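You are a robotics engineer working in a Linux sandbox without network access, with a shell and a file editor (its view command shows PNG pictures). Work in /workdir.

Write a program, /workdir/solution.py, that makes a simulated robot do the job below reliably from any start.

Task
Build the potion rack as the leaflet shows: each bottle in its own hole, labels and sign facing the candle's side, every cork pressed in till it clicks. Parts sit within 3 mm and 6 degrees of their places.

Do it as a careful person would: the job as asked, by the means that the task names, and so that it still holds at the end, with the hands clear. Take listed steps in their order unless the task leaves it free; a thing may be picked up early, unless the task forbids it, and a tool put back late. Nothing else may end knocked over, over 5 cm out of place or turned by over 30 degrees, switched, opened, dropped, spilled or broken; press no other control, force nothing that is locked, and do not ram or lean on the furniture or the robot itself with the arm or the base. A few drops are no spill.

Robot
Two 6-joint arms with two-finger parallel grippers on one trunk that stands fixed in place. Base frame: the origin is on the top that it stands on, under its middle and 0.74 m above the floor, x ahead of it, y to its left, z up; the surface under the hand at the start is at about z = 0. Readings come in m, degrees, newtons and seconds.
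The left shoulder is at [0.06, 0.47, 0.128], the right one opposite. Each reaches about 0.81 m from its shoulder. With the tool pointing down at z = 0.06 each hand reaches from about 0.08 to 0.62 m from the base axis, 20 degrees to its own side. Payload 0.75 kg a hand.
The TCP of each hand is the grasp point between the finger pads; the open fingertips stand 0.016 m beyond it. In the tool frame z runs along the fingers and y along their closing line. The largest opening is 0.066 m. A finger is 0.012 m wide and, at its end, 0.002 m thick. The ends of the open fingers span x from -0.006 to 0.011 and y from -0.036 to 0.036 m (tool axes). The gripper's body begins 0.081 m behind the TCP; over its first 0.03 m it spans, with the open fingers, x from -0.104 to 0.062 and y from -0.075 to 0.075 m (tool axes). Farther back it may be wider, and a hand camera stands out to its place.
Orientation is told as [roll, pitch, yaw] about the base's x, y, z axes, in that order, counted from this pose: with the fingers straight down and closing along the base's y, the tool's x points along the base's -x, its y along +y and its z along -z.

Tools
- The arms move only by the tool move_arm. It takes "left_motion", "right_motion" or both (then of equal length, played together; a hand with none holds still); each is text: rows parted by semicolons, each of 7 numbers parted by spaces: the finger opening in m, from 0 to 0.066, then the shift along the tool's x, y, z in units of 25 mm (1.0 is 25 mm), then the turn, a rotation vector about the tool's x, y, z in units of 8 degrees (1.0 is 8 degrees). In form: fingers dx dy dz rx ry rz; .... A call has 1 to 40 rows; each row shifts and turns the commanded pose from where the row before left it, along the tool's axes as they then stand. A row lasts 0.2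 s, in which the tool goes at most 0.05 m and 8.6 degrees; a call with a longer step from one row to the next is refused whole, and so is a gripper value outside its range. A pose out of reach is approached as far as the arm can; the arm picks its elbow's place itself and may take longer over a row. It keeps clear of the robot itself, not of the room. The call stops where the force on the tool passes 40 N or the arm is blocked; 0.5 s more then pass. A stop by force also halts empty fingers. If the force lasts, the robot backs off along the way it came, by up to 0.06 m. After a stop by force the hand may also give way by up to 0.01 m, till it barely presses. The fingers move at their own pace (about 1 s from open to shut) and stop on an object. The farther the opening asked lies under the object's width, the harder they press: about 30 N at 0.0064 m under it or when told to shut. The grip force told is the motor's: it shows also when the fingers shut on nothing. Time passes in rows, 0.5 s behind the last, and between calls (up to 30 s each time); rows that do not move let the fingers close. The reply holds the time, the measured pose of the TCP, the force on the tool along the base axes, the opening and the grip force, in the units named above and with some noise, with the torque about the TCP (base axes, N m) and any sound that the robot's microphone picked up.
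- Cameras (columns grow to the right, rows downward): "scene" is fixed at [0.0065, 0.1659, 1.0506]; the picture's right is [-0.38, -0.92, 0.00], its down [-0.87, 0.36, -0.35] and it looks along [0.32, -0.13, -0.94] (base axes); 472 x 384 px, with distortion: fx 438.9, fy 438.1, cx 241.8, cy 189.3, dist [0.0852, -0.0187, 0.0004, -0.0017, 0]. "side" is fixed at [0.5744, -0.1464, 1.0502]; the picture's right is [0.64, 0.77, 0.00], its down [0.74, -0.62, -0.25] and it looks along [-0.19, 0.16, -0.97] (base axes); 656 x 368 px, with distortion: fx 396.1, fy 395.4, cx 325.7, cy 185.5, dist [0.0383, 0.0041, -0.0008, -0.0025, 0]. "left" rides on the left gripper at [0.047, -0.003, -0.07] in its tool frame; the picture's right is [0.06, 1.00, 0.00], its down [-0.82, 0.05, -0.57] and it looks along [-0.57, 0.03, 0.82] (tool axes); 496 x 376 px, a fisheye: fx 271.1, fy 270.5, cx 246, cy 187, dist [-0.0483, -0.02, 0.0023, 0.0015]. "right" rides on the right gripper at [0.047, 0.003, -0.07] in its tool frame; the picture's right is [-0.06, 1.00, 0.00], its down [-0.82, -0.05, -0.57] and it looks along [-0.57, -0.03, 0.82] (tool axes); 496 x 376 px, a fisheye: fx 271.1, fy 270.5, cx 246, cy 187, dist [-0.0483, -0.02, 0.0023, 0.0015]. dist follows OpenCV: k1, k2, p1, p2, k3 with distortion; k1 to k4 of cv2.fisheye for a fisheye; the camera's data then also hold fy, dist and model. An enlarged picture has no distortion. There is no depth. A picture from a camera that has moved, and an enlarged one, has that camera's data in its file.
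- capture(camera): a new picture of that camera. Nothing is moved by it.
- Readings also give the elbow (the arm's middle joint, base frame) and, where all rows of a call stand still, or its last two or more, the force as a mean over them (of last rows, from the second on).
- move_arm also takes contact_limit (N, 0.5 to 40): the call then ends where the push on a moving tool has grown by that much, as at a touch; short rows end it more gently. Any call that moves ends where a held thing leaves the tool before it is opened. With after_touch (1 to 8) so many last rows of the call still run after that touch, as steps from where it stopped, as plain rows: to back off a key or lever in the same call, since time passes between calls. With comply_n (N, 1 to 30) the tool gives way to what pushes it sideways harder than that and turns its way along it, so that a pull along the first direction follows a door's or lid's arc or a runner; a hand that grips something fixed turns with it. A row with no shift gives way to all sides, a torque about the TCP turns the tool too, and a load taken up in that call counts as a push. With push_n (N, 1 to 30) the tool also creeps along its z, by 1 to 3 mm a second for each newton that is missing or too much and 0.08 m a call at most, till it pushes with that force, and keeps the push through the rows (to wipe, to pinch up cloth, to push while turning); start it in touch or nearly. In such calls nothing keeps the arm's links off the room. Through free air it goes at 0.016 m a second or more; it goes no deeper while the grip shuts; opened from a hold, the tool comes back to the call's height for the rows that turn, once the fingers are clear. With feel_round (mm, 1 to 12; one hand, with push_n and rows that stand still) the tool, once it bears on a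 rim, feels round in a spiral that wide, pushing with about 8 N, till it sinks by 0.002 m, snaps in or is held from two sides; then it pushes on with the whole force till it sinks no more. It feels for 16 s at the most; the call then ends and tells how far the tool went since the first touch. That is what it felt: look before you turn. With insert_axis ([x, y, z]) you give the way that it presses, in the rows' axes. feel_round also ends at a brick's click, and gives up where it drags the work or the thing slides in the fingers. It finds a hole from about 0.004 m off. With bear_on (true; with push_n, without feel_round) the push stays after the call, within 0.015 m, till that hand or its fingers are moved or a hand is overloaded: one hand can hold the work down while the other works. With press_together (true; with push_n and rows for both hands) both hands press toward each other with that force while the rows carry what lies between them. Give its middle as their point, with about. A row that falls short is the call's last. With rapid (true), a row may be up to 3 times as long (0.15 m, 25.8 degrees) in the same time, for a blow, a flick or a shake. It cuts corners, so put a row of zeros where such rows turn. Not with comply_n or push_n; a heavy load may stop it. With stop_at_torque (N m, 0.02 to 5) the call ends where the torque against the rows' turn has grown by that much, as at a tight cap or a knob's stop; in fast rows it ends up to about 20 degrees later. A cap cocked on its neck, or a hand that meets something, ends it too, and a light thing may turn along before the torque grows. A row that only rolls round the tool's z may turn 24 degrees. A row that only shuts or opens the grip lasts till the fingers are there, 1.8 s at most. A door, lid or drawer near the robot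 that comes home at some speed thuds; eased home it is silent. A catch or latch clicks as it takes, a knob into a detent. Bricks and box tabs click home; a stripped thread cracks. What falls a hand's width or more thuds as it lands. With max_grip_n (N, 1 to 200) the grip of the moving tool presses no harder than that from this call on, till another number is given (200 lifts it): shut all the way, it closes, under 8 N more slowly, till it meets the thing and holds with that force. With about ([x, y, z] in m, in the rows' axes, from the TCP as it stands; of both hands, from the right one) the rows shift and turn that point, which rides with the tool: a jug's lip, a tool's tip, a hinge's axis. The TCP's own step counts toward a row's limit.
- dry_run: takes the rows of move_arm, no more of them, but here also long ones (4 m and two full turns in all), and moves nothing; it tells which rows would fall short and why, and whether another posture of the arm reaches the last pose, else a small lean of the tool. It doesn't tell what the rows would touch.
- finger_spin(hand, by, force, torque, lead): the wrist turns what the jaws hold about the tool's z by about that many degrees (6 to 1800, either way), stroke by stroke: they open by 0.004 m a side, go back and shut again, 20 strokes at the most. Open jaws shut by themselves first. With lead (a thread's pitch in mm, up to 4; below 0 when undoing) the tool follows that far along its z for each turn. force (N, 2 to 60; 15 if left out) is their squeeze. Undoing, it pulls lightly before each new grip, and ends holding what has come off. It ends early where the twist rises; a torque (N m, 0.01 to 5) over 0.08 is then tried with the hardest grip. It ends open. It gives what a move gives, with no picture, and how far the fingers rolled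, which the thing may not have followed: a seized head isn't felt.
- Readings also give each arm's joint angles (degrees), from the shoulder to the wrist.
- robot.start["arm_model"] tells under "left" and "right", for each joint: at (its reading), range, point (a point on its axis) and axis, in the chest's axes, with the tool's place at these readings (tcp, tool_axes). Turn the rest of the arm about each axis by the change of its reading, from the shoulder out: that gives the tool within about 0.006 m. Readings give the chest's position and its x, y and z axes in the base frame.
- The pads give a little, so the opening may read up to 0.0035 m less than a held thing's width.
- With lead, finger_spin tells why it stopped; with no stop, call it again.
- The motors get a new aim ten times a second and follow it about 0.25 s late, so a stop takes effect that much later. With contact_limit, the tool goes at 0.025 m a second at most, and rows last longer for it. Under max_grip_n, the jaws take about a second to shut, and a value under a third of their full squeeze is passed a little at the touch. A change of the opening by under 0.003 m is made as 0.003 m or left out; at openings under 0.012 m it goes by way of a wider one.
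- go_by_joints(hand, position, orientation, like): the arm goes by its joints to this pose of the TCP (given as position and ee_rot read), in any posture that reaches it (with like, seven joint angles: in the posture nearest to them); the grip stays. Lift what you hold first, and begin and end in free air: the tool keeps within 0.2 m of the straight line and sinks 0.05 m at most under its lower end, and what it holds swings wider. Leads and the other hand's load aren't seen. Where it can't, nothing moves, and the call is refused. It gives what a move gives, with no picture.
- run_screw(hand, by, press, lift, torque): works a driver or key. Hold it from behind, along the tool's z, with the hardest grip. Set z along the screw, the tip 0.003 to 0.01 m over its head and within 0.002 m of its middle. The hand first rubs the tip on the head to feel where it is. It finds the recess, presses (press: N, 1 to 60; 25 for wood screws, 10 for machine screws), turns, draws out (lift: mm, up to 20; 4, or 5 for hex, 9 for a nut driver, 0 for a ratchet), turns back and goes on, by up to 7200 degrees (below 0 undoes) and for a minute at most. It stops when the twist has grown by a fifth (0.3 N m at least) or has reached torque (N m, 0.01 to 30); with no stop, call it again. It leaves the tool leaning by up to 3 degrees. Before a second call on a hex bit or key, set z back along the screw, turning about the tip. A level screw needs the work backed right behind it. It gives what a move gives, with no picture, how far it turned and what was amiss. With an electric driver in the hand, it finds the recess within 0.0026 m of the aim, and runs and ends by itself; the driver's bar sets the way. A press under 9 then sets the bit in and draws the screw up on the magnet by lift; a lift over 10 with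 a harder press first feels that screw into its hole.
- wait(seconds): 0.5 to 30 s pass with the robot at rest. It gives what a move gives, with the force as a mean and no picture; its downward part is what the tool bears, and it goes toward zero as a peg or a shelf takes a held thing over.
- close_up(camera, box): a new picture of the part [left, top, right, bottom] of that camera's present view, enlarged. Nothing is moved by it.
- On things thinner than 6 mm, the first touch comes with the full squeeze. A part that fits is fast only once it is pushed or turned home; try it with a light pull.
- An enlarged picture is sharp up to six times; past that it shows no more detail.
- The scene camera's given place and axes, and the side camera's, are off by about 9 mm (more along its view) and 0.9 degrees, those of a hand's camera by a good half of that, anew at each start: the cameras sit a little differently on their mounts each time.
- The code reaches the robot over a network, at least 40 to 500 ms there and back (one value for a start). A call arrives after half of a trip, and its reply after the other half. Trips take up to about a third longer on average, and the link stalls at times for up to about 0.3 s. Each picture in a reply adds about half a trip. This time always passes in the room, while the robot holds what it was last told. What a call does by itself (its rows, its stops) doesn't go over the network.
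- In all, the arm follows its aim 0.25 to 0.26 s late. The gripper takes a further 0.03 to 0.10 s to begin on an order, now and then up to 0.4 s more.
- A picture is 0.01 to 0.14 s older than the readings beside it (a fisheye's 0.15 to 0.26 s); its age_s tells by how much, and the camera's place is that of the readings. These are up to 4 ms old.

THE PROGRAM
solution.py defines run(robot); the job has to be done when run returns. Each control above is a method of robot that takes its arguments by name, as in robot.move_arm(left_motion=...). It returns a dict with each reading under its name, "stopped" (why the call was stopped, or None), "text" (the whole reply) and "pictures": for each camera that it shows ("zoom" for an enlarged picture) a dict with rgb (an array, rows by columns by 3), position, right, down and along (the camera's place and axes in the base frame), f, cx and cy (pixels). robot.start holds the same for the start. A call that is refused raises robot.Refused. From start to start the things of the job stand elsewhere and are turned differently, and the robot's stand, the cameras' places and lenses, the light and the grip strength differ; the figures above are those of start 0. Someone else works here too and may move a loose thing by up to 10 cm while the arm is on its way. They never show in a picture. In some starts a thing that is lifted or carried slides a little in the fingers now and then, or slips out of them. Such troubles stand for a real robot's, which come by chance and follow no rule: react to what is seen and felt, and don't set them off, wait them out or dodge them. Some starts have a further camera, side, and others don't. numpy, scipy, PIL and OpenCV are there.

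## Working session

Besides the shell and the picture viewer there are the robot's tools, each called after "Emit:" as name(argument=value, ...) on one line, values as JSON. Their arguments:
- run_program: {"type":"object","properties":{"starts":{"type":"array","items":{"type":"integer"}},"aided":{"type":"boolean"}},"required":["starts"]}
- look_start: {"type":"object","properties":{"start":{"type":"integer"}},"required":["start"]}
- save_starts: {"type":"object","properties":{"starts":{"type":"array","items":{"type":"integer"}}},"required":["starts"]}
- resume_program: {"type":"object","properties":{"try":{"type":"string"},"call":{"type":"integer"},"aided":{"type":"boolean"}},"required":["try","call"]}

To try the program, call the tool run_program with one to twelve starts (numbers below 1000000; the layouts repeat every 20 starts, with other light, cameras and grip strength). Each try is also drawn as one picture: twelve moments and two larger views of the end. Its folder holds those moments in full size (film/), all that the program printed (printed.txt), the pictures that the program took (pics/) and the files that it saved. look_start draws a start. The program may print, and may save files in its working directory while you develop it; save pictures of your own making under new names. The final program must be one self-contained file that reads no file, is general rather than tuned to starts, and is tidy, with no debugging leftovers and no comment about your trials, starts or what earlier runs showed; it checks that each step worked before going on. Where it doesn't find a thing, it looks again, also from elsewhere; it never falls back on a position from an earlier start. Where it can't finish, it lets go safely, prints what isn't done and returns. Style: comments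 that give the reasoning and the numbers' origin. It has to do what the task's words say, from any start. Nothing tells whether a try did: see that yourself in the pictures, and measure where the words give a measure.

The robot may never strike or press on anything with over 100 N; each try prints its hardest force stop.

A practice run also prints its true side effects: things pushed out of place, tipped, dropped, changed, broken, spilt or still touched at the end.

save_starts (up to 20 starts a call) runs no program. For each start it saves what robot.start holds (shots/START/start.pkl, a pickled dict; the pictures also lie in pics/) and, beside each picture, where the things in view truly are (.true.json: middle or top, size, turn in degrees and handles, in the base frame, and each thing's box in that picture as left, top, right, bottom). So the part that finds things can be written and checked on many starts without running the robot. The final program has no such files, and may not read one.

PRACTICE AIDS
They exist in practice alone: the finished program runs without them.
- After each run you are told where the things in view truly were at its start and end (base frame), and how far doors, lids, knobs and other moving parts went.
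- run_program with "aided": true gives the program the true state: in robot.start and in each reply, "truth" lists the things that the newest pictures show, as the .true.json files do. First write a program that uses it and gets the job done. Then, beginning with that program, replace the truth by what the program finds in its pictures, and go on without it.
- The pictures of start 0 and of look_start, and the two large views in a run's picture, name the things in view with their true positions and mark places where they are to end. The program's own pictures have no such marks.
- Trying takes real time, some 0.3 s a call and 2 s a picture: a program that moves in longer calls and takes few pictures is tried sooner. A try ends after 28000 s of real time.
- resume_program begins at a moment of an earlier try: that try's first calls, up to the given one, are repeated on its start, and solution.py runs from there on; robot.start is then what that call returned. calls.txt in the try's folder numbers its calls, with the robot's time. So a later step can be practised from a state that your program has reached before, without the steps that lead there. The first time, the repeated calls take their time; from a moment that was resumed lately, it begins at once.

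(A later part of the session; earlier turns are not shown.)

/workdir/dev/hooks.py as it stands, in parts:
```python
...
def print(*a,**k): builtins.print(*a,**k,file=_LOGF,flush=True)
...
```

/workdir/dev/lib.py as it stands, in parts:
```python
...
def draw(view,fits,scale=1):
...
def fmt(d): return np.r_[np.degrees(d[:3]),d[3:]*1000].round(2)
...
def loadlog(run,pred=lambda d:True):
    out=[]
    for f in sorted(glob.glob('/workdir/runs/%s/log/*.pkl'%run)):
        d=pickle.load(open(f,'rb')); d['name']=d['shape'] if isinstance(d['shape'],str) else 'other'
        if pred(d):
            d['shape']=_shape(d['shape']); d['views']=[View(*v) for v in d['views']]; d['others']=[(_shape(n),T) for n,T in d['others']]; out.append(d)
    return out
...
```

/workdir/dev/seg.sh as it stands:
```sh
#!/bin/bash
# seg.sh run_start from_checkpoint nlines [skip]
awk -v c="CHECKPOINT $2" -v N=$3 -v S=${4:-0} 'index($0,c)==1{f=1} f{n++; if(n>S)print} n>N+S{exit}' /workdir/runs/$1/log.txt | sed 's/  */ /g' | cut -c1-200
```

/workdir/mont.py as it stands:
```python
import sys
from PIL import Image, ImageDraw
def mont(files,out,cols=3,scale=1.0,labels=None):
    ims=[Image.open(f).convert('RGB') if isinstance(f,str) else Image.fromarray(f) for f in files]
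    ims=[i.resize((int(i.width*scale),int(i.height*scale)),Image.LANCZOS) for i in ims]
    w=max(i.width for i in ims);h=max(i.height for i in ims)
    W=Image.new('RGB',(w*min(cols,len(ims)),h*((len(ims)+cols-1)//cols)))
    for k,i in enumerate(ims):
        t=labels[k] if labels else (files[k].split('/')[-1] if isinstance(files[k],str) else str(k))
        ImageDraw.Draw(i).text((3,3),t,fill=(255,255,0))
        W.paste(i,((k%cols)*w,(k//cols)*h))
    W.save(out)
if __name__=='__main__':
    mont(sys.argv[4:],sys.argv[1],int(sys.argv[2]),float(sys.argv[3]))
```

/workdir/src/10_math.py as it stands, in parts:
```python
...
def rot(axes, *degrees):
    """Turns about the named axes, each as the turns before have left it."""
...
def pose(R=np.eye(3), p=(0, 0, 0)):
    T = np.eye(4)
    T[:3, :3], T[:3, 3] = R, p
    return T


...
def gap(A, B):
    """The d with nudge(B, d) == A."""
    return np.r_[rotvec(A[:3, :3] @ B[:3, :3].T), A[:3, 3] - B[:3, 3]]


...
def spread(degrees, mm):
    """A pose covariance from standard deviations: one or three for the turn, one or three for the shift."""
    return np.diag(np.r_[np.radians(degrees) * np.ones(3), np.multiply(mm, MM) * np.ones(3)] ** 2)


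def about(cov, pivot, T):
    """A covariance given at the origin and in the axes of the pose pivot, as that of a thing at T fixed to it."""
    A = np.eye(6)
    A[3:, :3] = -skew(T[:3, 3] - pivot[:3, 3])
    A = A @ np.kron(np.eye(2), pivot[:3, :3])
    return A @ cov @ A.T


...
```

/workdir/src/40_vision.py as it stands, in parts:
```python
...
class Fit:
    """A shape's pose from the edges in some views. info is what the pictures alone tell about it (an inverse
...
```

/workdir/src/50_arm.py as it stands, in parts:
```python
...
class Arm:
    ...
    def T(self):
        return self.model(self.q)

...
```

```bash
cd /workdir && for s in 14 15 19; do echo == $s; grep CHECKPOINT runs/056_start$s/log.txt; bash dev/seg.sh 056_start$s left_end 32 | cut -c1-260; done
```

```text
== 14
CHECKPOINT calibrated call 102
CHECKPOINT found call 159
CHECKPOINT right_end call 210
CHECKPOINT left_end call 292
CHECKPOINT left_end call 292
plan shelf 6.4 [('right', [-0.0, -10.0], 1.8, 1.6, [346.0, -10.0, 39.0], 0)]
 pre shelf 0.83 0.78 368 [-0.08 0.07 0.03 0.23 -0.06 -0.11]
 at grasp [ 0.02 0.12 -0.41 -1.57 -0.25 -0.94] 7 [ 0.02 0.1 -0.12 -1.25 -0.75 -2.33]
 hold shelf 0.9 0.85 [ 0.18 0.09 0.07 -0.01 -0.38 -0.37] 0.0138
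plan shelf 4.47 [('right', [0.0, -10.0], 0.0, 1.5, [346.0, -10.0, 39.0], 0)]
 rack right 0.98 [-0.06 -0. 0.1 -0.27 0.53 -0.16]
 plinth 1.0 [-0.15 0.05 -0.06 0.28]
 hold shelf 0.83 0.81 [ 0.24 0.11 -0.06 0.08 -0.17 0.14] 0.0138
 host right end 0.68 [-0.18 1.12 -0.05]
 host left end 0.76 [-0.62 -0.58 -0.05]
 lined 4 sink [-0. -0.4 2.8] [ 0.9 -0.4 2.4] [ 1.3 -0.7 2.2] [ 1.6 -0.9 0.2] [ 1.8 -0.7 0.1] [ 1.9 -0.1 -0.2] [ 1.5 0.4 -6. ] [-1. -2. 1.6]
 hold shelf 0.56 0.53 [ 0.51 -0.03 -1.4 -0.07 -0.13 -2.15] 0.0138
 in [-0.91 0.02 0.93 1.26 0.21 -4.53]
 wriggle
 [339] TRUTH rack end [346.0, -108.0, 74.0] -90.0 5
 wriggle
 wriggle
 [342] TRUTH potion rack plinth [334.0, -19.0, 15.0] -90.0 0
 wriggle
 [343] TRUTH rack end [346.0, -119.0, 74.0] -90.0 3
 [345] TRUTH rack end [348.0, 88.0, 73.0] -90.0 10
 [345] TRUTH rack end [346.0, -123.0, 74.0] -90.0 7
 wriggle
 [347] TRUTH rack end [349.0, 94.0, 73.0] -90.0 16
 [347] TRUTH rack end [346.0, -131.0, 73.0] -90.0 16
 down [ 0.68 -0.28 0.44 0.37 2.83 3.75] [2. 1.7 6.8]
 [350] TRUTH rack end [347.0, -136.0, 72.0] -91.0 21
 down 3 [ 0.58 -0.2 0.52 0.39 1.71 1.64] [ 3.8 7.1 11.4]
 rack right 0.64 [-0.07 0.01 -0.01 -0.26 -3.16 -0.11]
 plinth 0.92 [-0.01 0.03 0.01 -0.01]
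 CHECK shelf 0.91 0.87 [-0.21 0.53 -0.37] [0.8 5.5 2.5]
 FAIL shelf 358 the shelf does not sit in its place
== 15
CHECKPOINT calibrated call 105
CHECKPOINT found call 160
CHECKPOINT right_end call 202
CHECKPOINT left_end call 260
CHECKPOINT left_end call 260
plan shelf 5.83 [('right', [180.0, 0.0], 0.3, 2.6, [343.0, -12.0, 39.0], 0)]
 pre shelf 0.55 0.55 367 [ 0.04 -0.18 0.01 -0.29 -0.33 -0.49]
 at grasp [ 0.16 0. -0.02 -0.1 0.78 -1.13] 0 [ 0.16 0. -0.02 -0.1 0.78 -1.13]
 hold shelf 0.95 0.86 [ 0.12 -0.02 -0.09 -0.06 0.02 0.01] 0.0136
plan shelf 5.47 [('right', [180.0, -0.0], 0.0, 2.5, [343.0, -12.0, 39.0], 0)]
 rack right 0.97 [ 0.02 0.07 -0.25 -0.04 0.09 -0.14]
 plinth 0.95 [ 0. -0.03 0.08 0.1 ]
 hold shelf 0.92 0.86 [-0.01 0. 0.02 0.06 0.19 -0.35] 0.0136
 host right end 0.82 [ 0.1 0.28 -0. ]
 host left end 0.96 [ 0.23 -0.59 -0.01]
 lined 22 sink [ 0.2 -0.2 2.4] [ 0.5 -0.8 1.1] [ 0.9 -0.5 0.6] [ 1. -1.1 -4.4] [ 1. -1.2 -6.1] [1.6 2.7 4.1]
 hold shelf 0.54 0.53 [-0.26 0.09 0.79 0.41 -0.35 -3.58] 0.0136
 in [-0.47 0.11 -1.11 1.44 -0.92 -3.5 ]
 wriggle
 [315] TRUTH rack end [347.0, 77.0, 74.0] -90.0 4
 [317] TRUTH rack end [346.0, -109.0, 74.0] -90.0 6
 wriggle
 [318] TRUTH potions sign [470.0, -20.0, 27.0] -90.0 0
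 [318] TRUTH resin candle [423.0, -109.0, 38.0] 68.0 0
 [318] TRUTH cork stopper [230.0, 163.0, 17.0] 65.0 0
 [318] TRUTH cork stopper [377.0, -342.0, 18.0] -44.0 0
 [318] TRUTH cork stopper [303.0, 132.0, 17.0] 6.0 0
 [318] TRUTH cork stopper [214.0, -236.0, 17.0] 150.0 0
 [318] TRUTH potion rack plinth [334.0, -21.0, 14.0] -90.0 0
 [318] TRUTH potion project board [354.0, -20.0, 8.0] -90.0 0
 wriggle
 wriggle
 wriggle
 FAIL shelf 322 the shelf jams
 [325] TRUTH rack end [334.0, 126.0, 67.0] -92.0 17
 [325] TRUTH rack end [345.0, -121.0, 74.0] -90.0 5
 [325] TRUTH holed shelf [329.0, 21.0, 31.0] -93.0 4
== 19
CHECKPOINT calibrated call 103
CHECKPOINT found call 156
CHECKPOINT right_end call 198
CHECKPOINT left_end call 265
CHECKPOINT left_end call 265
plan shelf 3.98 [('right', [-0.0, 10.0], 0.5, 0.5, [298.0, -64.0, 39.0], 0)]
 pre shelf 0.8 0.75 301 [-0.09 0.03 -0.04 0.18 0.16 -0.38]
 at grasp [-0.09 0.16 -0.09 -0.36 0.02 -2.94] 6 [ 0.21 0.13 -0.13 -0.47 0.03 0.19]
 hold shelf 0.81 0.83 [ 0.2 -0.11 0.03 -0.12 -0.17 -0.08] 0.0136
plan shelf 3.56 [('right', [-0.0, 10.0], 0.0, 0.6, [298.0, -64.0, 39.0], 0)]
 rack right 0.95 [ 0.01 0.02 0.11 -0.39 0.25 -0.38]
 plinth 1.0 [0. 0.03 0. 0.17]
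 hold shelf 0.84 0.83 [ 0.28 -0.06 0.05 0.17 -0.1 -0.05] 0.0136
 host right end 0.58 [-0.14 0.32 -0.02]
 host left end 0.95 [-0.11 -0.15 -0.01]
 lined 6 sink [ 0.1 -0.4 1.7] [-0.2 -0.5 -0.3] [-0.4 -0.8 -2.4] [-0.2 -0.7 -6.3] [-0.5 -2.2 1.8]
 hold shelf 0.56 0.53 [ 0.1 0.24 0.32 0.07 -0.03 -2.95] 0.0136
 in [-0.25 1.04 -0.28 0.19 -0.77 -3.8 ]
 [308] TRUTH rack end [296.0, 27.0, 74.0] -90.0 5
 [309] TRUTH rack end [296.0, -158.0, 74.0] -90.0 5
 [310] TRUTH potion rack plinth [284.0, -69.0, 15.0] -90.0 0
 wriggle
 wriggle
 [312] TRUTH potion bottle [292.0, -237.0, 41.0] -109.0 0
 [312] TRUTH potion bottle [264.0, -368.0, 41.0] -38.0 0
 [312] TRUTH cork stopper [372.0, -317.0, 17.0] 75.0 0
 [312] TRUTH cork stopper [162.0, 117.0, 17.0] -112.0 0
 [312] TRUTH cork stopper [244.0, -232.0, 17.0] 85.0 0
 [312] TRUTH potion project board [304.0, -69.0, 8.0] -90.0 0
 wriggle
 [313] TRUTH potion bottle [350.0, 241.0, 41.0] 12.0 0
 [313] TRUTH potions sign [419.0, -69.0, 27.0] -90.0 0
 [313] TRUTH cork stopper [391.0, 170.0, 18.0] -105.0 0
 wriggle
 wriggle
 [315] TRUTH rack end [297.0, 29.0, 79.0] -90.0 3
 [315] TRUTH rack end [295.0, -168.0, 74.0] -90.0 0
```

```bash
cd /workdir && for r in 055 056; do for d in runs/${r}_start*; do echo == $d; awk '/CHECKPOINT left_end/{f=1} /CHECKPOINT shelf/{f=0} f' $d/log.txt | grep -E "plan shelf|sink|  in |FAIL" | head -8 | cut -c1-230; done; done; cat dev/e15.py
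```

```text
== runs/055_start0
plan shelf 5.38 [('right', [180.0, 0.0], 0.2, 2.1, [343.0, -17.0, 39.0], 0)]
plan shelf 5.17 [('right', [180.0, 0.0], 0.0, 2.2, [343.0, -17.0, 39.0], 0)]
      lined 0      sink [ 0.2 -0.2  0.8] [ 0.1 -0.3 -0.3] [-0.5 -0.5 -1.6] [-0.4 -0.2 -3.1] [-0.7 -0.8 -9.1] [-4.4 -8.3 -2.4]
   in [-0.74  0.6   0.03 -0.81 -0.26 -9.11]
== runs/055_start1
plan shelf 5.86 [('right', [180.0, 0.0], 0.2, 2.7, [348.0, -15.0, 39.0], 0)]
plan shelf 5.71 [('right', [-180.0, 0.0], 0.0, 2.7, [348.0, -15.0, 39.0], 0)]
      lined 3      sink [-0.  -0.1  2. ] [-0.8  0.4  2.2] [-1.6 -0.6 -0.6] [-2.1 -1.4 -9.4] [ -6.3 -10.1  -2.8]
   in [-1.27  0.61  0.17 -1.71 -1.07 -9.59]
== runs/055_start10
plan shelf 3.52 [('right', [180.0, 0.0], 0.1, 0.4, [350.0, -66.0, 39.0], 0)]
plan shelf 3.39 [('right', [-180.0, -0.0], 0.0, 0.4, [350.0, -66.0, 39.0], 0)]
      lined 0      sink [0.1 0.  3.4] [-0.4 -0.   0.1] [-0.4 -0.1 -0.1] [-0.4  0.1 -3.9] [-0.3  0.1 -6.8] [ 0.5 -0.7  3.3]
   in [ 3.91  0.7   0.47 -0.25  0.84 -6.52]
      lined 10      sink [0.3 0.2 2.5] [0.9 0.9 1.3] [ 1.2  1.4 -0.4] [ 0.7  0.6 -4.3] [ 0.8  0.7 -4.3] [ 1.   1.9 -4.3] [-1.5 -0.8  9.1]
      sink [ 1.2  3.  -4.6] [ 0.9 -0.1  8.2]
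   in [ 0.07  1.6  -1.33  2.24  3.45 -0.05]
      lined 9      sink [0.5 0.  1.9] [0.5 0.4 2.3] [ 0.3  0.7 -0.5] [ 0.9  1.5 -0.6] [ 0.9  1.6 -0.7] [ 0.8  1.8 -1. ] [-4.6 -6.4  6.4]
== runs/055_start2
plan shelf 3.96 [('right', [-0.0, 0.0], 0.8, 0.1, [301.0, -66.0, 39.0], 0)]
plan shelf 3.13 [('right', [0.0, -0.0], 0.0, 0.1, [301.0, -66.0, 39.0], 0)]
      lined 1      sink [-0.2 -0.3  3. ] [0.9 0.8 3.1] [1.4 0.5 1. ] [ 1.6  1.2 -0.3] [ 1.6  1.2 -0.3] [ 1.8  1.5 -0.4] [ 1.9  1.7 -0.1] [-1.9 -2.9 10.6]
      lined 4      sink [0.4 0.1 2.5] [ 0.  -0.2 -1.2] [ 0.4  0.3 -4.9] [-1.7 -4.4  1. ]
   in [-2.8   0.74  0.01  0.69 -0.59 -4.66]
      lined 3      sink [-0.3 -0.   2.2] [-0.2  0.1 -1.2] [-0.1 -0.2 -5.3] [-1.3 -2.2  1.3]
   in [-0.2   0.69  0.25  0.17 -0.38 -4.86]
== runs/055_start3
plan shelf 5.83 [('right', [-0.0, -10.0], 1.3, 1.5, [355.0, -16.0, 39.0], 0)]
plan shelf 4.5 [('right', [0.0, -10.0], 0.0, 1.5, [355.0, -16.0, 39.0], 0)]
      lined 10      sink [0.3 0.1 2.4] [ 0.5 -0.4 -1.8] [ 0.9  0.  -5. ] [0.1 0.9 2.7]
   in [-0.42  0.05 -0.19  1.   -0.07 -5.75]
== runs/055_start4
plan shelf 3.49 [('right', [180.0, 0.0], 0.1, 0.4, [349.0, -67.0, 39.0], 0)]
plan shelf 3.38 [('right', [180.0, 0.0], 0.0, 0.4, [349.0, -67.0, 39.0], 0)]
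      lined 5      sink [-0.   0.2  1.4] [-0.3 -0.3 -2.2] [-0.9 -1.1 -6.8] [-1.4 -0.9  0.1]
   in [-0.58  0.04 -0.21 -0.44 -1.19 -7.4 ]
== runs/055_start5
plan shelf 6.02 [('right', [-0.0, -10.0], 1.4, 1.6, [354.0, -14.0, 39.0], 0)]
plan shelf 4.65 [('right', [0.0, -10.0], 0.0, 1.6, [354.0, -14.0, 39.0], 0)]
      lined 2      sink [0.2 0.1 2.5] [0.5 0.5 2.7] [ 1.   0.7 -0. ] [ 1.4  1.3 -0. ] [ 1.7  1.7 -0.1] [ 1.7  2.6 -0.1] [-1.2 -0.6 11.4]
      lined 10      sink [-0.3 -0.1  1.8] [-0.8  0.1  1.6] [-0.7  0.2  0.6] [-1.1 -0.1 -4.7] [-3.  -5.7 -1.1]
   in [-1.03  0.31  0.32 -0.97 -0.36 -4.7 ]
== runs/055_start6
plan shelf 5.56 [('right', [180.0, 0.0], 0.2, 2.4, [347.0, -17.0, 39.0], 0)]
plan shelf 5.32 [('right', [-180.0, 0.0], 0.0, 2.3, [347.0, -17.0, 39.0], 0)]
      lined 5      sink [ 0.1 -0.3  3.1] [-0.2  0.7  3.2] [-0.3  1.   0.6] [-0.2  1.   0. ] [-0.2  1.4  0. ] [-0.3  1.8 -0.2] [-4.7 -9.6  4.6]
      lined 13      sink [0.2 0.2 1.8] [-0.1  0.6  2.2] [-0.4  0.9  0.6] [-0.7  0.5 -3.1] [-0.7  0.8 -6.5] [-5.5 -7.5 -3.1]
   in [-0.69  0.37  0.02 -0.34  0.44 -6.42]
== runs/055_start8
plan shelf 5.85 [('right', [180.0, 0.0], 0.2, 2.7, [347.0, -14.0, 39.0], 0)]
plan shelf 5.64 [('right', [-180.0, 0.0], 0.0, 2.6, [347.0, -14.0, 39.0], 0)]
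      lined 3      sink [ 0.2 -0.4  2.6] [-0.4  0.1  2.1] [-0.3 -0.3  0.6] [-0.6  0.2  0.3] [-0.5  0.2  0.2] [-0.8  0.4  0.1] [-2.8 -5.8  6.7]
      lined 5      sink [ 0.4 -0.1  2.6] [0.8 0.4 1.6] [ 1.5  1.7 -1.6] [ 1.7  1.4 -2.8] [ 1.4  1.  -7.8] [-2.3 -4.6 -1.3]
   in [-0.57  0.67 -0.13  1.53  0.43 -8.1 ]
== runs/055_start9
plan shelf 3.9 [('right', [-0.0, 0.0], 0.7, 0.2, [303.0, -62.0, 39.0], 0)]
plan shelf 3.16 [('right', [-0.0, 0.0], 0.0, 0.2, [303.0, -62.0, 39.0], 0)]
      lined 3      sink [ 0.1 -0.6  3.4] [ 0.  -0.2  2.9] [ 0.1 -0.1  1.6] [-0.5 -1.1 -0.5] [-0.7 -0.6 -4.9] [-3.7 -6.2 -0.1]
   in [ 2.46  0.18 -0.03 -0.49  0.04 -4.37]
      lined 8      sink [-0.3 -0.1  3.1] [-0.  -0.9  0.3] [ 0.1 -0.9  0.3] [-0.  -0.8  0.3] [-3.2 -4.6  7.1]
      lined 10      sink [0.4 0.1 2. ] [ 0.6 -0.8  0.6] [ 0.6 -0.8  0.2] [ 0.6 -0.4  0.2] [ 0.7 -0.3  0.2] [-1.5 -2.1 10.5]
      lined 4      sink [-0.1 -0.1  1. ] [-0.   1.   0.1] [0.4 1.8 0.2] [0.5 2.3 0.1] [0.4 2.6 0. ] [-2.  -5.3  8.8]
      lined 12      sink [-0.3  0.   2.4] [0.2 0.3 1.6] [-0.5 -0.5 -2.4] [ 0.2  0.6 -5.3] [-2.  -5.2  0.3]
== runs/056_start1
plan shelf 5.79 [('right', [180.0, 0.0], 0.2, 2.6, [349.0, -15.0, 39.0], 0)]
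plan shelf 5.65 [('right', [180.0, 0.0], 0.0, 2.7, [349.0, -15.0, 39.0], 0)]
      lined 8      sink [0.2 0.  2.2] [ 0.4  0.1 -2. ] [ 0.7  0.8 -3.7] [ 0.8  1.1 -5.6] [1.8 1.1 1.7]
   in [-0.9  -0.13  0.06  0.68  0.43 -7.78]
== runs/056_start11
plan shelf 5.74 [('right', [180.0, 0.0], 0.2, 2.6, [349.0, -16.0, 39.0], 0)]
plan shelf 5.5 [('right', [180.0, -0.0], 0.0, 2.5, [349.0, -16.0, 39.0], 0)]
      lined 8      sink [0.1 0.1 3.3] [-0.7 -0.5 -1.4] [-1.4 -0.7 -4. ] [-0.8 -0.5 -5.9] [-0.4 -2.3  1.4]
   in [-0.42  0.17  0.19 -1.04 -0.1  -6.46]
== runs/056_start12
plan shelf 3.97 [('right', [-0.0, 0.0], 0.8, 0.1, [301.0, -66.0, 39.0], 0)]
plan shelf 3.14 [('right', [0.0, -0.0], 0.0, 0.1, [301.0, -66.0, 39.0], 0)]
      lined 2      sink [ 0.2 -0.2  3.4] [0.  0.3 3.1] [0.2 0.5 1. ] [ 0.1  0.5 -0.3] [ 0.2  0.7 -0.3] [ 0.4  1.2 -0.4] [-1.5 -2.7  7.5]
      lined 6      sink [0.4 0.1 2.6] [-0.1 -0.7 -0.4] [-0.1 -0.4 -0.5] [-0.1 -0.3 -0.5] [-2.  -3.1  6.8]
      lined 7      sink [-0.3 -0.3  1.2] [ 0.   0.3 -0.2] [ 0.4  0.6 -0.2] [ 0.4  1.3 -0.5] [-0.9 -1.2  6.5]
      lined 6      sink [ 0.1 -0.4  2.2] [ 0.2 -0.6  1.2] [ 0.7 -0.2 -2.8] [ 1.   0.2 -6.4] [-4.  -6.2 -1.9]
   in [-0.62  0.02 -0.13  1.33  1.22 -6.08]
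== runs/056_start13
plan shelf 5.84 [('right', [-0.0, -10.0], 1.4, 1.4, [353.0, -17.0, 39.0], 0)]
plan shelf 4.45 [('right', [0.0, -10.0], 0.0, 1.5, [353.0, -17.0, 39.0], 0)]
      lined 23      sink [0.4 0.1 1. ] [0.  0.2 0.5] [-0.5 -0.9 -6.1] [-4.7 -7.7 -1.9]
   in [-0.57  0.46 -0.33 -0.37 -0.68 -6.13]
== runs/056_start14
plan shelf 6.4 [('right', [-0.0, -10.0], 1.8, 1.6, [346.0, -10.0, 39.0], 0)]
plan shelf 4.47 [('right', [0.0, -10.0], 0.0, 1.5, [346.0, -10.0, 39.0], 0)]
      lined 4      sink [-0.  -0.4  2.8] [ 0.9 -0.4  2.4] [ 1.3 -0.7  2.2] [ 1.6 -0.9  0.2] [ 1.8 -0.7  0.1] [ 1.9 -0.1 -0.2] [ 1.5  0.4 -6. ] [-1.  -2.   1.6]
   in [-0.91  0.02  0.93  1.26  0.21 -4.53]
  FAIL shelf 358 the shelf does not sit in its place
plan shelf 4.96 [('right', [180.0, 20.0], 0.6, 1.4, [346.0, -10.0, 39.0], 0)]
plan shelf 4.37 [('right', [-180.0, 20.0], 0.0, 1.4, [346.0, -10.0, 39.0], 0)]
  FAIL shelf 383 the shelf does not sit in its place
== runs/056_start15
plan shelf 5.83 [('right', [180.0, 0.0], 0.3, 2.6, [343.0, -12.0, 39.0], 0)]
plan shelf 5.47 [('right', [180.0, -0.0], 0.0, 2.5, [343.0, -12.0, 39.0], 0)]
      lined 22      sink [ 0.2 -0.2  2.4] [ 0.5 -0.8  1.1] [ 0.9 -0.5  0.6] [ 1.  -1.1 -4.4] [ 1.  -1.2 -6.1] [1.6 2.7 4.1]
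   in [-0.47  0.11 -1.11  1.44 -0.92 -3.5 ]
  FAIL shelf 322 the shelf jams
  FAIL shelf 743 the shelf is not to be found
  FAIL shelf 1184 the shelf is not to be found
  FAIL shelf 1518 out of reach
== runs/056_start16
plan shelf 5.89 [('right', [180.0, 0.0], 0.2, 2.7, [350.0, -15.0, 39.0], 0)]
plan shelf 5.78 [('right', [-180.0, 0.0], 0.0, 2.8, [350.0, -15.0, 39.0], 0)]
      lined 6      sink [0.  0.1 4. ] [ 0.3 -0.1  1.8] [ 0.1 -0.3  2. ] [-0.3  0.6  1.2] [-0.3 -0.2 -2.4] [-0.4 -0.  -2.4] [-0.2  0.4 -5.5] [-0.1 -0.3  2.5]
   in [-0.67  0.04 -0.27 -0.12  0.31 -6.19]
== runs/056_start17
plan shelf 5.85 [('right', [180.0, 0.0], 0.2, 2.6, [345.0, -13.0, 39.0], 0)]
plan shelf 5.57 [('right', [-180.0, 0.0], 0.0, 2.6, [345.0, -13.0, 39.0], 0)]
      lined 3      sink [ 0.2 -0.1  2.5] [ 0.1 -0.1  1.5] [ 0.5 -0.3 -0.7] [ 0.3 -0.3 -3.2] [-0.3 -1.6 -8.2] [-6.1 -8.6 -2.5]
   in [-0.44  0.68 -0.02  0.19 -1.34 -8.13]
== runs/056_start18
plan shelf 5.87 [('right', [180.0, 0.0], 0.2, 2.7, [347.0, -14.0, 39.0], 0)]
plan shelf 5.43 [('right', [180.0, 0.0], 0.0, 2.4, [347.0, -14.0, 39.0], 0)]
      lined 2      sink [-0.3  0.3  3.4] [ 0.  -0.3  1.6] [-0.3 -1.4  2.3] [-0.2 -0.9  0.5] [-0.7 -1.7 -3.2] [-0.3 -1.3 -4. ] [-0.1 -1.6 -9.3] [-6.9 -9.7 -0.2]
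   in [-4.49 -0.07 -0.34 -0.15 -2.6  -8.94]
      lined 3      sink [-0.  -0.2  3.4] [ 0.5 -0.2  2.9] [ 0.7 -0.4  2.3] [ 0.9  0.3 -1.3] [ 1.1 -0.4 -6.9] [-6.6 -8.9 -2.8]
   in [ 0.89  0.57 -0.16  1.15 -0.22 -8.25]
== runs/056_start19
plan shelf 3.98 [('right', [-0.0, 10.0], 0.5, 0.5, [298.0, -64.0, 39.0], 0)]
plan shelf 3.56 [('right', [-0.0, 10.0], 0.0, 0.6, [298.0, -64.0, 39.0], 0)]
      lined 6      sink [ 0.1 -0.4  1.7] [-0.2 -0.5 -0.3] [-0.4 -0.8 -2.4] [-0.2 -0.7 -6.3] [-0.5 -2.2  1.8]
   in [-0.25  1.04 -0.28  0.19 -0.77 -3.8 ]
  FAIL shelf 326 the shelf does not sit in its place
plan shelf 9.59 [('right', [180.0, 0.0], 6.5, 0.1, [298.0, -64.0, 39.0], 0)]
plan shelf 3.11 [('right', [180.0, 0.0], 0.0, 0.1, [298.0, -64.0, 39.0], 0)]
  FAIL shelf 345 the rack is not to be seen
def run(robot):
    b=restore(robot,'/workdir/runs/050_start7/ck_blue_bottle.pkl'); build(b)
    for a in b.arms: b.go(a,a.home)
```

```bash
cd /workdir && cat dev/lib.py && ls runs/056_start14/ov | sed -n '/shelf/p' | head -12; ls runs/056_start15/ov | sed -n '/shelf/p' | head -8;  ls runs/056_start19/ov | sed -n '/shelf/p' | head -8; ls runs/056_start14/log | awk -F_ '$2+0>320 && $2+0<340'; ls runs/056_start15/log | awk -F_ '$2+0>300 && $2+0<316';ls runs/056_start19/log | awk -F_ '$2+0>295 && $2+0<308'
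```

```text
import glob,pickle,json,sys,os
sys.path.insert(0,'/workdir')
import numpy as np
np.set_printoptions(precision=4,suppress=True,linewidth=200)
for _f in sorted(glob.glob('/workdir/src/*.py')): exec(compile(open(_f).read(),_f,'exec'))
from mont import mont
def campose(c): return pose(np.array([c['right'],c['down'],c['along']]).T,c['position'])
def draw(view,fits,scale=1):
    im=np.clip(view.rgb,0,255).astype('u1').copy()
    if scale!=1: im=cv2.resize(im,None,fx=scale,fy=scale,interpolation=cv2.INTER_CUBIC)
    for f in fits:
        k=0
        for o in f.outlines:
            if o.view is view:
                for p,ok in zip(view.project(apply(f.T,o.local)),f.found[k:k+len(o)]):
                    cv2.circle(im,tuple(((p+.5)*scale*8-4).astype(int).tolist()),8,(0,255,0) if ok else (255,0,255),-1,cv2.LINE_AA,3)
            k+=len(o)
    return im
class FakeRobot:
    def __init__(s,start): s.start=start
def mkview(arm,q,opening,pic):
    v=View(pic,arm.model(q)@arm.mount(),arm.white); v.q,v.opening,v.mount,v.picture=q,opening,arm.mount(),pic; return v
def fmt(d): return np.r_[np.degrees(d[:3]),d[3:]*1000].round(2)
def loadpic(f):
    from PIL import Image
    d=json.load(open(f.replace('.png','.json'))); d['rgb']=np.array(Image.open(f).convert('RGB')); return d
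def loadarm(ck,i):
    S=pickle.load(open(ck,'rb')); a=Arm.__new__(Arm); a.__dict__.update(S['arms'][i]); return a,S
def _shape(n):
    if isinstance(n,str): return BOTTLE if n in COLOURS else globals()[n]
    s=Shape(); s.__dict__.update(n); return s
def loadlog(run,pred=lambda d:True):
    out=[]
    for f in sorted(glob.glob('/workdir/runs/%s/log/*.pkl'%run)):
        d=pickle.load(open(f,'rb')); d['name']=d['shape'] if isinstance(d['shape'],str) else 'other'
        if pred(d):
            d['shape']=_shape(d['shape']); d['views']=[View(*v) for v in d['views']]; d['others']=[(_shape(n),T) for n,T in d['others']]; out.append(d)
    return out
def unpk(t):
    v=View(*t[:4]); v.opening,v.mount,v.side=t[4:7]; return v
def loadsurvey(pat):
    d=pickle.load(open(sorted(glob.glob('/workdir/runs/%s/survey.pkl'%pat))[-1],'rb')); d['tiles']=[(p,unpk(t)) for p,t in d['tiles']]; d['zooms']=[(p,unpk(t)) for p,t in d['zooms']]; return d
def u8(v): return np.clip(v.rgb,0,255).astype('u1')
def loadbench(ck):
    S=pickle.load(open(ck,'rb')); b=Bench.__new__(Bench); b.lay_out(S['plinth']); b.arms=[]; b.extra=S['extra']; b.rack=S['rack']
    for p,d in zip(b.parts,S['parts']): p.__dict__.update(d)
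    for d in S['arms']:
        a=Arm.__new__(Arm); a.__dict__.update(d); a.grasp=Grasp(*d['grasp']) if d.get('grasp') else None; a.held=([p for p in b.parts if p.name==d['held']]+[None])[0]; b.arms.append(a)
    return b
298_pre_shelf.jpg
313_hold_shelf.jpg
320_hold_shelf.jpg
335_hold_shelf.jpg
358_check_shelf.jpg
365_pre_shelf.jpg
374_hold_shelf.jpg
383_check_shelf.jpg
390_pre_shelf.jpg
407_hold_shelf.jpg
418_check_shelf.jpg
425_pre_shelf.jpg
266_pre_shelf.jpg
274_hold_shelf.jpg
281_hold_shelf.jpg
312_hold_shelf.jpg
3777_inspect_shelf.jpg
271_pre_shelf.jpg
285_hold_shelf.jpg
292_hold_shelf.jpg
306_hold_shelf.jpg
326_check_shelf.jpg
333_pre_shelf.jpg
0326_335.pkl
0244_312.pkl
0194_306.pkl
```

```bash
cd /workdir && cat > dev/t2.py <<'E'
from lib import *
ims=[]
for run,n in (('056_start14',335),('056_start15',312),('056_start19',306)):
    d=loadlog(run,lambda d:d['n']==n)[0]; T=d['guess']
    best=None
    for roll in (0,-2,2,-4,4,-6,6):
        S=T@pose(rot('x',roll)); f=Fit(d['shape'],S,about(spread([1.5,1,0.4],[0.8,0.3,1.5]),T,T),d['views'],d['others'],widest=8)
        print(run,roll,round(f.support,2),round(f.score,2),fmt(gap(f.T,T)))
        if best is None or f.score>best.score: best=f
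    ims+=[draw(v,[best]) for v in d['views']]
print([i.shape for i in ims])
H=380
ims=[cv2.resize(i,(int(i.shape[1]*H/i.shape[0]),H)) for i in ims]
rows=[np.hstack(ims[k:k+2]) for k in (0,2,4)]; W=max(r.shape[1] for r in rows)
cv2.imwrite('/workdir/pics/m.png',np.vstack([np.pad(r,((0,0),(0,W-r.shape[1]),(0,0))) for r in rows])[...,::-1])
E
cd dev && python3 t2.py
```

```text
056_start14 0 0.85 0.77 [-3.57  0.1   0.3   0.3  -0.26  0.35]
056_start14 -2 0.82 0.76 [-3.58  0.11  0.29  0.29 -0.25  0.36]
056_start14 2 0.63 0.57 [-0.82 -0.23  1.29 -0.55  0.24  2.85]
056_start14 -4 0.83 0.76 [-3.6   0.08  0.29  0.29 -0.24  0.39]
056_start14 4 0.52 0.49 [ 0.82 -0.37  1.85 -0.64  0.13  3.21]
056_start14 -6 0.82 0.76 [-3.61  0.07  0.28  0.29 -0.22  0.38]
056_start14 6 0.09 0.11 [3.14 0.16 0.68 1.69 0.02 1.58]
056_start15 0 0.65 0.64 [-2.91  0.28 -0.31  0.13  0.49  2.05]
056_start15 -2 0.94 0.84 [-3.91 -0.13 -0.12 -0.19 -0.12  0.23]
056_start15 2 0.55 0.53 [-0.19 -0.16 -0.81  0.42  0.26  3.47]
056_start15 -4 0.93 0.84 [-3.92 -0.14 -0.12 -0.19 -0.11  0.23]
056_start15 4 0.55 0.53 [-0.13 -0.14 -0.82  0.42  0.21  3.46]
056_start15 -6 0.93 0.84 [-3.92 -0.14 -0.11 -0.19 -0.11  0.24]
056_start15 6 0.45 0.45 [ 3.27  0.28 -1.45  0.66  0.02  5.02]
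056_start19 0 0.87 0.84 [-3.81  0.04 -0.02  0.29 -0.18  0.35]
056_start19 -2 0.87 0.84 [-3.82  0.04 -0.02  0.29 -0.17  0.35]
056_start19 2 0.65 0.62 [-1.62  0.33 -0.19  0.45  0.16  2.32]
056_start19 -4 0.87 0.85 [-3.82  0.05 -0.02  0.29 -0.17  0.35]
056_start19 4 0.4 0.42 [ 3.09  0.28 -0.57  0.31 -0.01  0.73]
056_start19 -6 0.89 0.85 [-3.83  0.06 -0.02  0.29 -0.16  0.35]
056_start19 6 0.45 0.45 [ 4.99  0.5  -0.71  0.37 -0.01  1.58]
[(386, 386, 3), (376, 376, 3), (349, 349, 3), (371, 371, 3), (350, 350, 3), (370, 370, 3)]
```

View /workdir/pics/m.png

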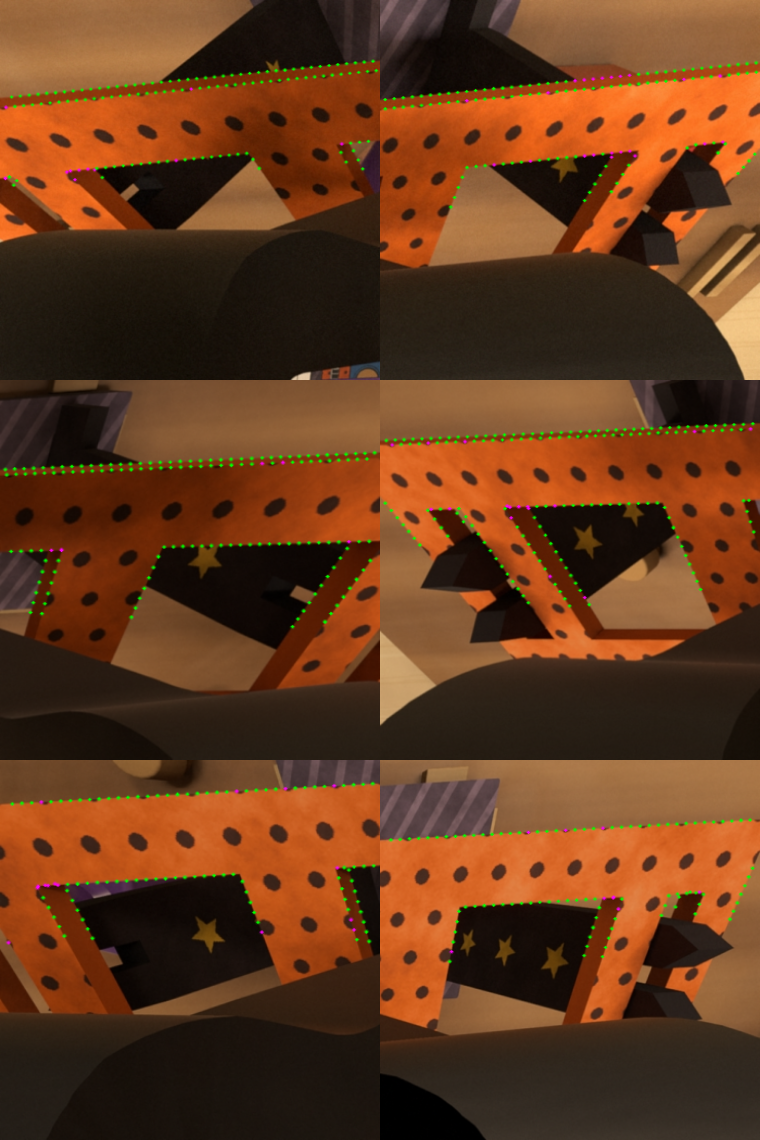

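```bash
cd /workdir && for r in 056_start18 055_start10 055_start2 055_start9; do echo == $r; awk '/CHECKPOINT left_end/{f=1} /CHECKPOINT shelf/{f=0} f' runs/$r/log.txt | grep -vE "TRUTH|plinth|rack|plan" | head -32 | cut -c1-200; done
```

```text
== 056_start18
CHECKPOINT left_end call 274
   pre shelf 0.73 0.69 438 [-0.03 -0.11  0.01 -0.5  -0.11 -0.32]
   at grasp [-0.3   0.09  0.13 -0.12 -0.98 -2.68] 6 [-0.08 -0.01 -0.06 -0.54 -0.06 -3.18]
   hold shelf 0.97 0.9 [-0.01 -0.16 -0.11  0.16 -0.07  0.19] 0.0138
   hold shelf 0.95 0.92 [-0.18  0.02  0.04  0.    0.23 -0.2 ] 0.0138
   host right end 0.8 [ 0.22  0.69 -0.01]
   host left end 0.84 [ 0.13 -0.51 -0.02]
      lined 2      sink [-0.3  0.3  3.4] [ 0.  -0.3  1.6] [-0.3 -1.4  2.3] [-0.2 -0.9  0.5] [-0.7 -1.7 -3.2] [-0.3 -1.3 -4. ] [-0.1 -1.6 -9.3] [-6.9 -9.7 -0.2]
   hold shelf 0.65 0.58 [-4.13  0.62  0.35 -0.17  1.49 -0.46] 0.0138
   in [-4.49 -0.07 -0.34 -0.15 -2.6  -8.94]
   hold shelf 0.94 0.87 [-5.06 -0.63  0.13 -0.01  0.05 -0.22] 0.0138
   host right end 0.83 [ 0.37  0.09 -0.25]
   host left end 0.85 [-0.07  0.11 -0.07]
      lined 3      sink [-0.  -0.2  3.4] [ 0.5 -0.2  2.9] [ 0.7 -0.4  2.3] [ 0.9  0.3 -1.3] [ 1.1 -0.4 -6.9] [-6.6 -8.9 -2.8]
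   hold shelf 0.62 0.59 [-3.91 -0.15  0.3  -0.32  0.34  1.3 ] 0.0138
   in [ 0.89  0.57 -0.16  1.15 -0.22 -8.25]
   down [-0.05  0.1  -0.08  0.15 -0.25  0.48] [-0.3  1.5  1.7]
   down 0 [-0.05  0.1  -0.08  0.15 -0.25  0.48] [-0.3  1.5  1.7]
   CHECK shelf 0.93 0.86 [ 0.09  0.03 -0.07] [ 0.2  0.1 -1.5]
== 055_start10
CHECKPOINT left_end call 251
   pre shelf 0.72 0.68 468 [ 0.01 -0.07 -0.   -0.07  0.01 -0.18]
   at grasp [-0.04  0.04  0.15 -0.17 -2.   -0.53] 3 [-0.05 -0.06  0.05 -0.23  0.58 -0.83]
   hold shelf 0.97 0.92 [ 0.02  0.13  0.49 -0.11 -0.11 -0.09] 0.0137
   hold shelf 0.93 0.91 [-0.03 -0.01  0.42 -0.07 -0.03 -0.13] 0.0137
   host right end 0.77 [ 0.14  0.32 -0.01]
   host left end 0.85 [ 0.17 -0.38 -0.01]
      lined 0      sink [0.1 0.  3.4] [-0.4 -0.   0.1] [-0.4 -0.1 -0.1] [-0.4  0.1 -3.9] [-0.3  0.1 -6.8] [ 0.5 -0.7  3.3]
   hold shelf 0.81 0.73 [ 4.43  0.08 -0.02  0.24 -0.85 -0.77] 0.0137
   in [ 3.91  0.7   0.47 -0.25  0.84 -6.52]
   hold shelf 0.42 0.39 [ 0.77  0.88 -1.05 -1.17  0.25  4.2 ] 0.0137
   host right end 0.79 [ 0.12  0.39 -0.01]
   host left end 0.82 [ 0.15 -0.37 -0.01]
      lined 10      sink [0.3 0.2 2.5] [0.9 0.9 1.3] [ 1.2  1.4 -0.4] [ 0.7  0.6 -4.3] [ 0.8  0.7 -4.3] [ 1.   1.9 -4.3] [-1.5 -0.8  9.1]
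      wriggle
      sink [ 1.2  3.  -4.6] [ 0.9 -0.1  8.2]
   hold shelf 0.92 0.87 [ 0.74 -1.26 -0.19  1.09 -0.15 -4.57] 0.0137
   in [ 0.07  1.6  -1.33  2.24  3.45 -0.05]
   hold shelf 0.93 0.88 [ 1.02  0.01 -0.1   0.07 -0.22  0.67] 0.0137
   host right end 0.8 [ 0.15  0.48 -0.02]
   host left end 0.84 [ 0.08 -0.3  -0.01]
      lined 9      sink [0.5 0.  1.9] [0.5 0.4 2.3] [ 0.3  0.7 -0.5] [ 0.9  1.5 -0.6] [ 0.9  1.6 -0.7] [ 0.8  1.8 -1. ] [-4.6 -6.4  6.4]
      wriggle
      sink [ 0.9  2.8 -1.1] [ 1.1  3.2 -1.2] [-0.7 -0.3 12.1]
      wriggle
      sink [ 1.   4.5 -1.1] [ 0.3  1.2 14. ]
      wriggle
      sink [ 1.   4.1 -1.1] [-0.3  0.  12.5]
      wriggle
      sink [ 1.2  5.2 -1.9] [ 1.1  5.  -2. ] [ 2.4  4.6 17.1]
      wriggle
      sink [ 1.4  4.4 -3. ] [-1.3  2.4 13.2]
== 055_start2
CHECKPOINT left_end call 269
   pre shelf 0.73 0.67 399 [-0.07 -0.02 -0.02  0.25  0.07 -0.73]
   at grasp [-0.19 -0.2   0.07  0.38 -0.59 -1.34] 6 [ 0.02 -0.11  0.07  0.1  -0.18 -0.92]
   hold shelf 0.92 0.87 [ 0.02 -0.06  0.2  -0.3  -0.13 -0.02] 0.0137
   hold shelf 0.91 0.87 [ 0.14 -0.02  0.18  0.21 -0.11 -0.05] 0.0137
   host right end 0.85 [-0.11  0.33 -0.01]
   host left end 0.88 [-0.21 -0.32 -0.01]
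      lined 1      sink [-0.2 -0.3  3. ] [0.9 0.8 3.1] [1.4 0.5 1. ] [ 1.6  1.2 -0.3] [ 1.6  1.2 -0.3] [ 1.8  1.5 -0.4] [ 1.9  1.7 -0.1] [-1.9 -2.9 10.6]
      lined 4      sink [0.4 0.1 2.5] [ 0.  -0.2 -1.2] [ 0.4  0.3 -4.9] [-1.7 -4.4  1. ]
   hold shelf 0.9 0.84 [ 2.25  0.05  0.14 -0.32 -0.38 -0.47] 0.0137
   in [-2.8   0.74  0.01  0.69 -0.59 -4.66]
   hold shelf 0.92 0.83 [ 2.28  0.06  0.25  0.25 -0.26  0.92] 0.0137
   host right end 0.87 [-0.05  0.19 -0.01]
   host left end 0.88 [-0.19 -0.29 -0.  ]
      lined 3      sink [-0.3 -0.   2.2] [-0.2  0.1 -1.2] [-0.1 -0.2 -5.3] [-1.3 -2.2  1.3]
   hold shelf 0.9 0.84 [ 2.18  0.05  0.1  -0.26 -0.36 -0.96] 0.0137
   in [-0.2   0.69  0.25  0.17 -0.38 -4.86]
   down [-0.31  0.17 -0.04 -0.63 -0.42 -0.4 ] [ 1.1  1.  11.7]
   down 0 [-0.31  0.17 -0.04 -0.63 -0.42 -0.4 ] [ 1.1  1.  11.7]
   CHECK shelf 0.93 0.9 [-0.04  0.06 -0.02] [-0.5 -0.2 -0.1]
== 055_start9
CHECKPOINT left_end call 265
   pre shelf 0.77 0.71 476 [ 0.05 -0.05  0.04  0.34 -0.16 -0.2 ]
   at grasp [-0.03 -0.04 -0.35  0.87 -0.55 -0.73] 0 [-0.03 -0.04 -0.35  0.87 -0.55 -0.73]
   hold shelf 0.93 0.89 [-0.03 -0.01 -0.01  0.17 -0.09  0.13] 0.0136
   hold shelf 0.92 0.87 [ 0.02 -0.01  0.01  0.06 -0.15  0.05] 0.0136
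   host right end 0.81 [-0.15  0.1  -0.04]
   host left end 0.81 [-0.21 -0.32 -0.03]
      lined 3      sink [ 0.1 -0.6  3.4] [ 0.  -0.2  2.9] [ 0.1 -0.1  1.6] [-0.5 -1.1 -0.5] [-0.7 -0.6 -4.9] [-3.7 -6.2 -0.1]
   hold shelf 0.89 0.81 [-2.86 -0.12  0.13 -0.22  0.21 -0.55] 0.0136
   in [ 2.46  0.18 -0.03 -0.49  0.04 -4.37]
   hold shelf 0.91 0.85 [-2.99  0.09  0.15  0.23  0.07  0.31] 0.0136
   host right end 0.84 [-0.19  0.2  -0.04]
   host left end 0.82 [-0.3  -0.39 -0.02]
      lined 8      sink [-0.3 -0.1  3.1] [-0.  -0.9  0.3] [ 0.1 -0.9  0.3] [-0.  -0.8  0.3] [-3.2 -4.6  7.1]
      lined 10      sink [0.4 0.1 2. ] [ 0.6 -0.8  0.6] [ 0.6 -0.8  0.2] [ 0.6 -0.4  0.2] [ 0.7 -0.3  0.2] [-1.5 -2.1 10.5]
      lined 4      sink [-0.1 -0.1  1. ] [-0.   1.   0.1] [0.4 1.8 0.2] [0.5 2.3 0.1] [0.4 2.6 0. ] [-2.  -5.3  8.8]
   hold shelf 0.86 0.79 [-3.1   0.26  0.34 -0.24  0.45  1.18] 0.0136
   host right end 0.81 [-0.1   0.05 -0.04]
   host left end 0.84 [-0.17 -0.21 -0.03]
      lined 12      sink [-0.3  0.   2.4] [0.2 0.3 1.6] [-0.5 -0.5 -2.4] [ 0.2  0.6 -5.3] [-2.  -5.2  0.3]
   hold shelf 0.91 0.85 [-0.33 -0.04  0.24  0.05 -0.07 -1.84] 0.0136
   in [-3.47  0.07  0.12 -0.24 -0.21 -4.96]
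  FAIL shelf 369 the shelf does not go in
   hold shelf 0.93 0.87 [-0.34 -0.01  0.2  -0.16  0.17  0.25] 0.0136
   host right end 0.81 [-0.17  0.2  -0.04]
   host left end 0.8 [-0.18 -0.26 -0.02]
      lined 17      sink [-0.  -0.3  2.1] [-0.4 -0.3  1.9] [-0.7 -0.6  0.6] [-0.6 -0.4  0.6] [-0.7 -0.   0.5] [-3.2 -4.6  9.1]
      lined 5      sink [ 0.  -0.3  2.6] [0.3 0.3 0.8] [ 0.2  0.9 -3.4] [ 0.4  1.4 -7.4] [-1.9 -5.9  1.1]
   hold shelf 0.33 0.33 [-0.35  0.84  1.48 -0.56 -0.16  1.91] 0.0136
   in [-0.93  1.22 -0.87  0.97  0.62 -9.45]
   down [-0.13  0.09 -0.16  1.02  1.41 -2.42] [ 0.3 -1.5  1.5]
   down 15 [-0.02 -0.02  0.03  0.13  0.2  -0.62] [-3.9 -7.8 -1.2]
```

```bash
cd /workdir && awk '/CHECKPOINT red_bottle/{f=1} f' runs/056_start12/log.txt | head -30 | cut -c1-220; awk '/CHECKPOINT red_bottle/{print $NF}' runs/056_start12/log.txt; cat dev/sv.py; grep -n "" runs/056_start12/calls.txt | sed -n '1,3p'
```

```text
CHECKPOINT red_bottle call 606
   [607] TRUTH potion bottle [296.0, -89.0, 54.0] -90.0 0
   pre blue bottle 0.86 0.79 200 [ 0.05  0.17  0.34 -0.21 -0.13  0.03]
   strokes 0.46 0.015
   strokes 0.22 0.226
plan blue bottle 4.33 [('right', [90.0, 20.0], 0.4, 1.0, [300.0, -135.0, 21.0], 0)]
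   pre blue bottle 0.91 0.88 237 [-0.28  0.43 -0.37 -0.11 -0.04 -0.03]
   at grasp [ 0.22 -0.15 -0.11  6.27 -0.15 14.61] 0 [ 0.22 -0.15 -0.11  6.27 -0.15 14.61]
   missed 0.046
  FAIL blue bottle 618 the fingers missed the blue bottle
plan blue bottle 4.37 [('right', [90.0, 20.0], 0.4, 1.0, [300.0, -135.0, 21.0], 0)]
   pre blue bottle 0.91 0.87 237 [-0.01  0.07 -0.02  0.09 -0.04 -0.25]
   at grasp [-0.16 -0.26  0.06  6.17 -2.23 21.73] 0 [-0.16 -0.26  0.06  6.17 -2.23 21.73]
   missed 0.046
  FAIL blue bottle 628 the fingers missed the blue bottle
plan blue bottle 4.38 [('right', [90.0, 20.0], 0.4, 1.0, [300.0, -135.0, 21.0], 0)]
   pre blue bottle 0.88 0.86 230 [ 0.07 -0.09 -0.01  0.18  0.06  0.33]
   at grasp [-0.07  0.21  0.22  5.51 -0.8  16.96] 0 [-0.07  0.21  0.22  5.51 -0.8  16.96]
   missed 0.046
  FAIL blue bottle 638 the fingers missed the blue bottle
plan blue bottle 4.37 [('right', [90.0, 20.0], 0.4, 1.0, [300.0, -135.0, 21.0], 0)]
   pre blue bottle 0.88 0.84 228 [ 0.04 -0.11 -0.02 -0.01  0.14 -0.31]
   at grasp [ 0.04  0.09  0.47  5.82  0.69 14.12] 0 [ 0.04  0.09  0.47  5.82  0.69 14.12]
   missed 0.046
  FAIL blue bottle 648 the fingers missed the blue bottle
plan blue bottle 4.36 [('right', [90.0, 20.0], 0.4, 1.0, [300.0, -135.0, 21.0], 0)]
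   pre blue bottle 0.88 0.85 228 [-0.01  0.02  0.05 -0.15 -0.08  0.35]
   at grasp [-0.25  0.52  0.06  5.94 -1.14 16.01] 0 [-0.25  0.52  0.06  5.94 -1.14 16.01]
   missed 0.046
  FAIL blue bottle 658 the fingers missed the blue bottle
606
import sys,numpy as np
np.set_printoptions(precision=2,suppress=True,linewidth=200,sign=' ')
def load(run):
    out=[]
    for l in open('/workdir/runs/%s/servo.txt'%run):
        w=l.split(); v=np.array(w[5:],float)
        out.append(dict(n=int(w[0]),side=w[1],by=w[2],held=w[3],rows=int(w[4]),q0=v[:6],a0=v[6:12],q=v[12:18],a=v[18:24],f=v[24:]))
    return out
if __name__=='__main__':
    for d in load(sys.argv[1]):
        if int(sys.argv[2])<=d['n']<=int(sys.argv[3]):
            f=lambda v:' '.join('%5.2f'%x for x in v)
            print(d['n'],d['by'].split('/')[1][:7].ljust(7),'da',f(d['a']-d['a0']),'| dq',f(d['q']-d['q0']),'| lag',f(d['a']-d['q']))
1:1 0.8 s go_by_joints
2:2 3.7 s move_arm
3:3 4.5 s go_by_joints
```

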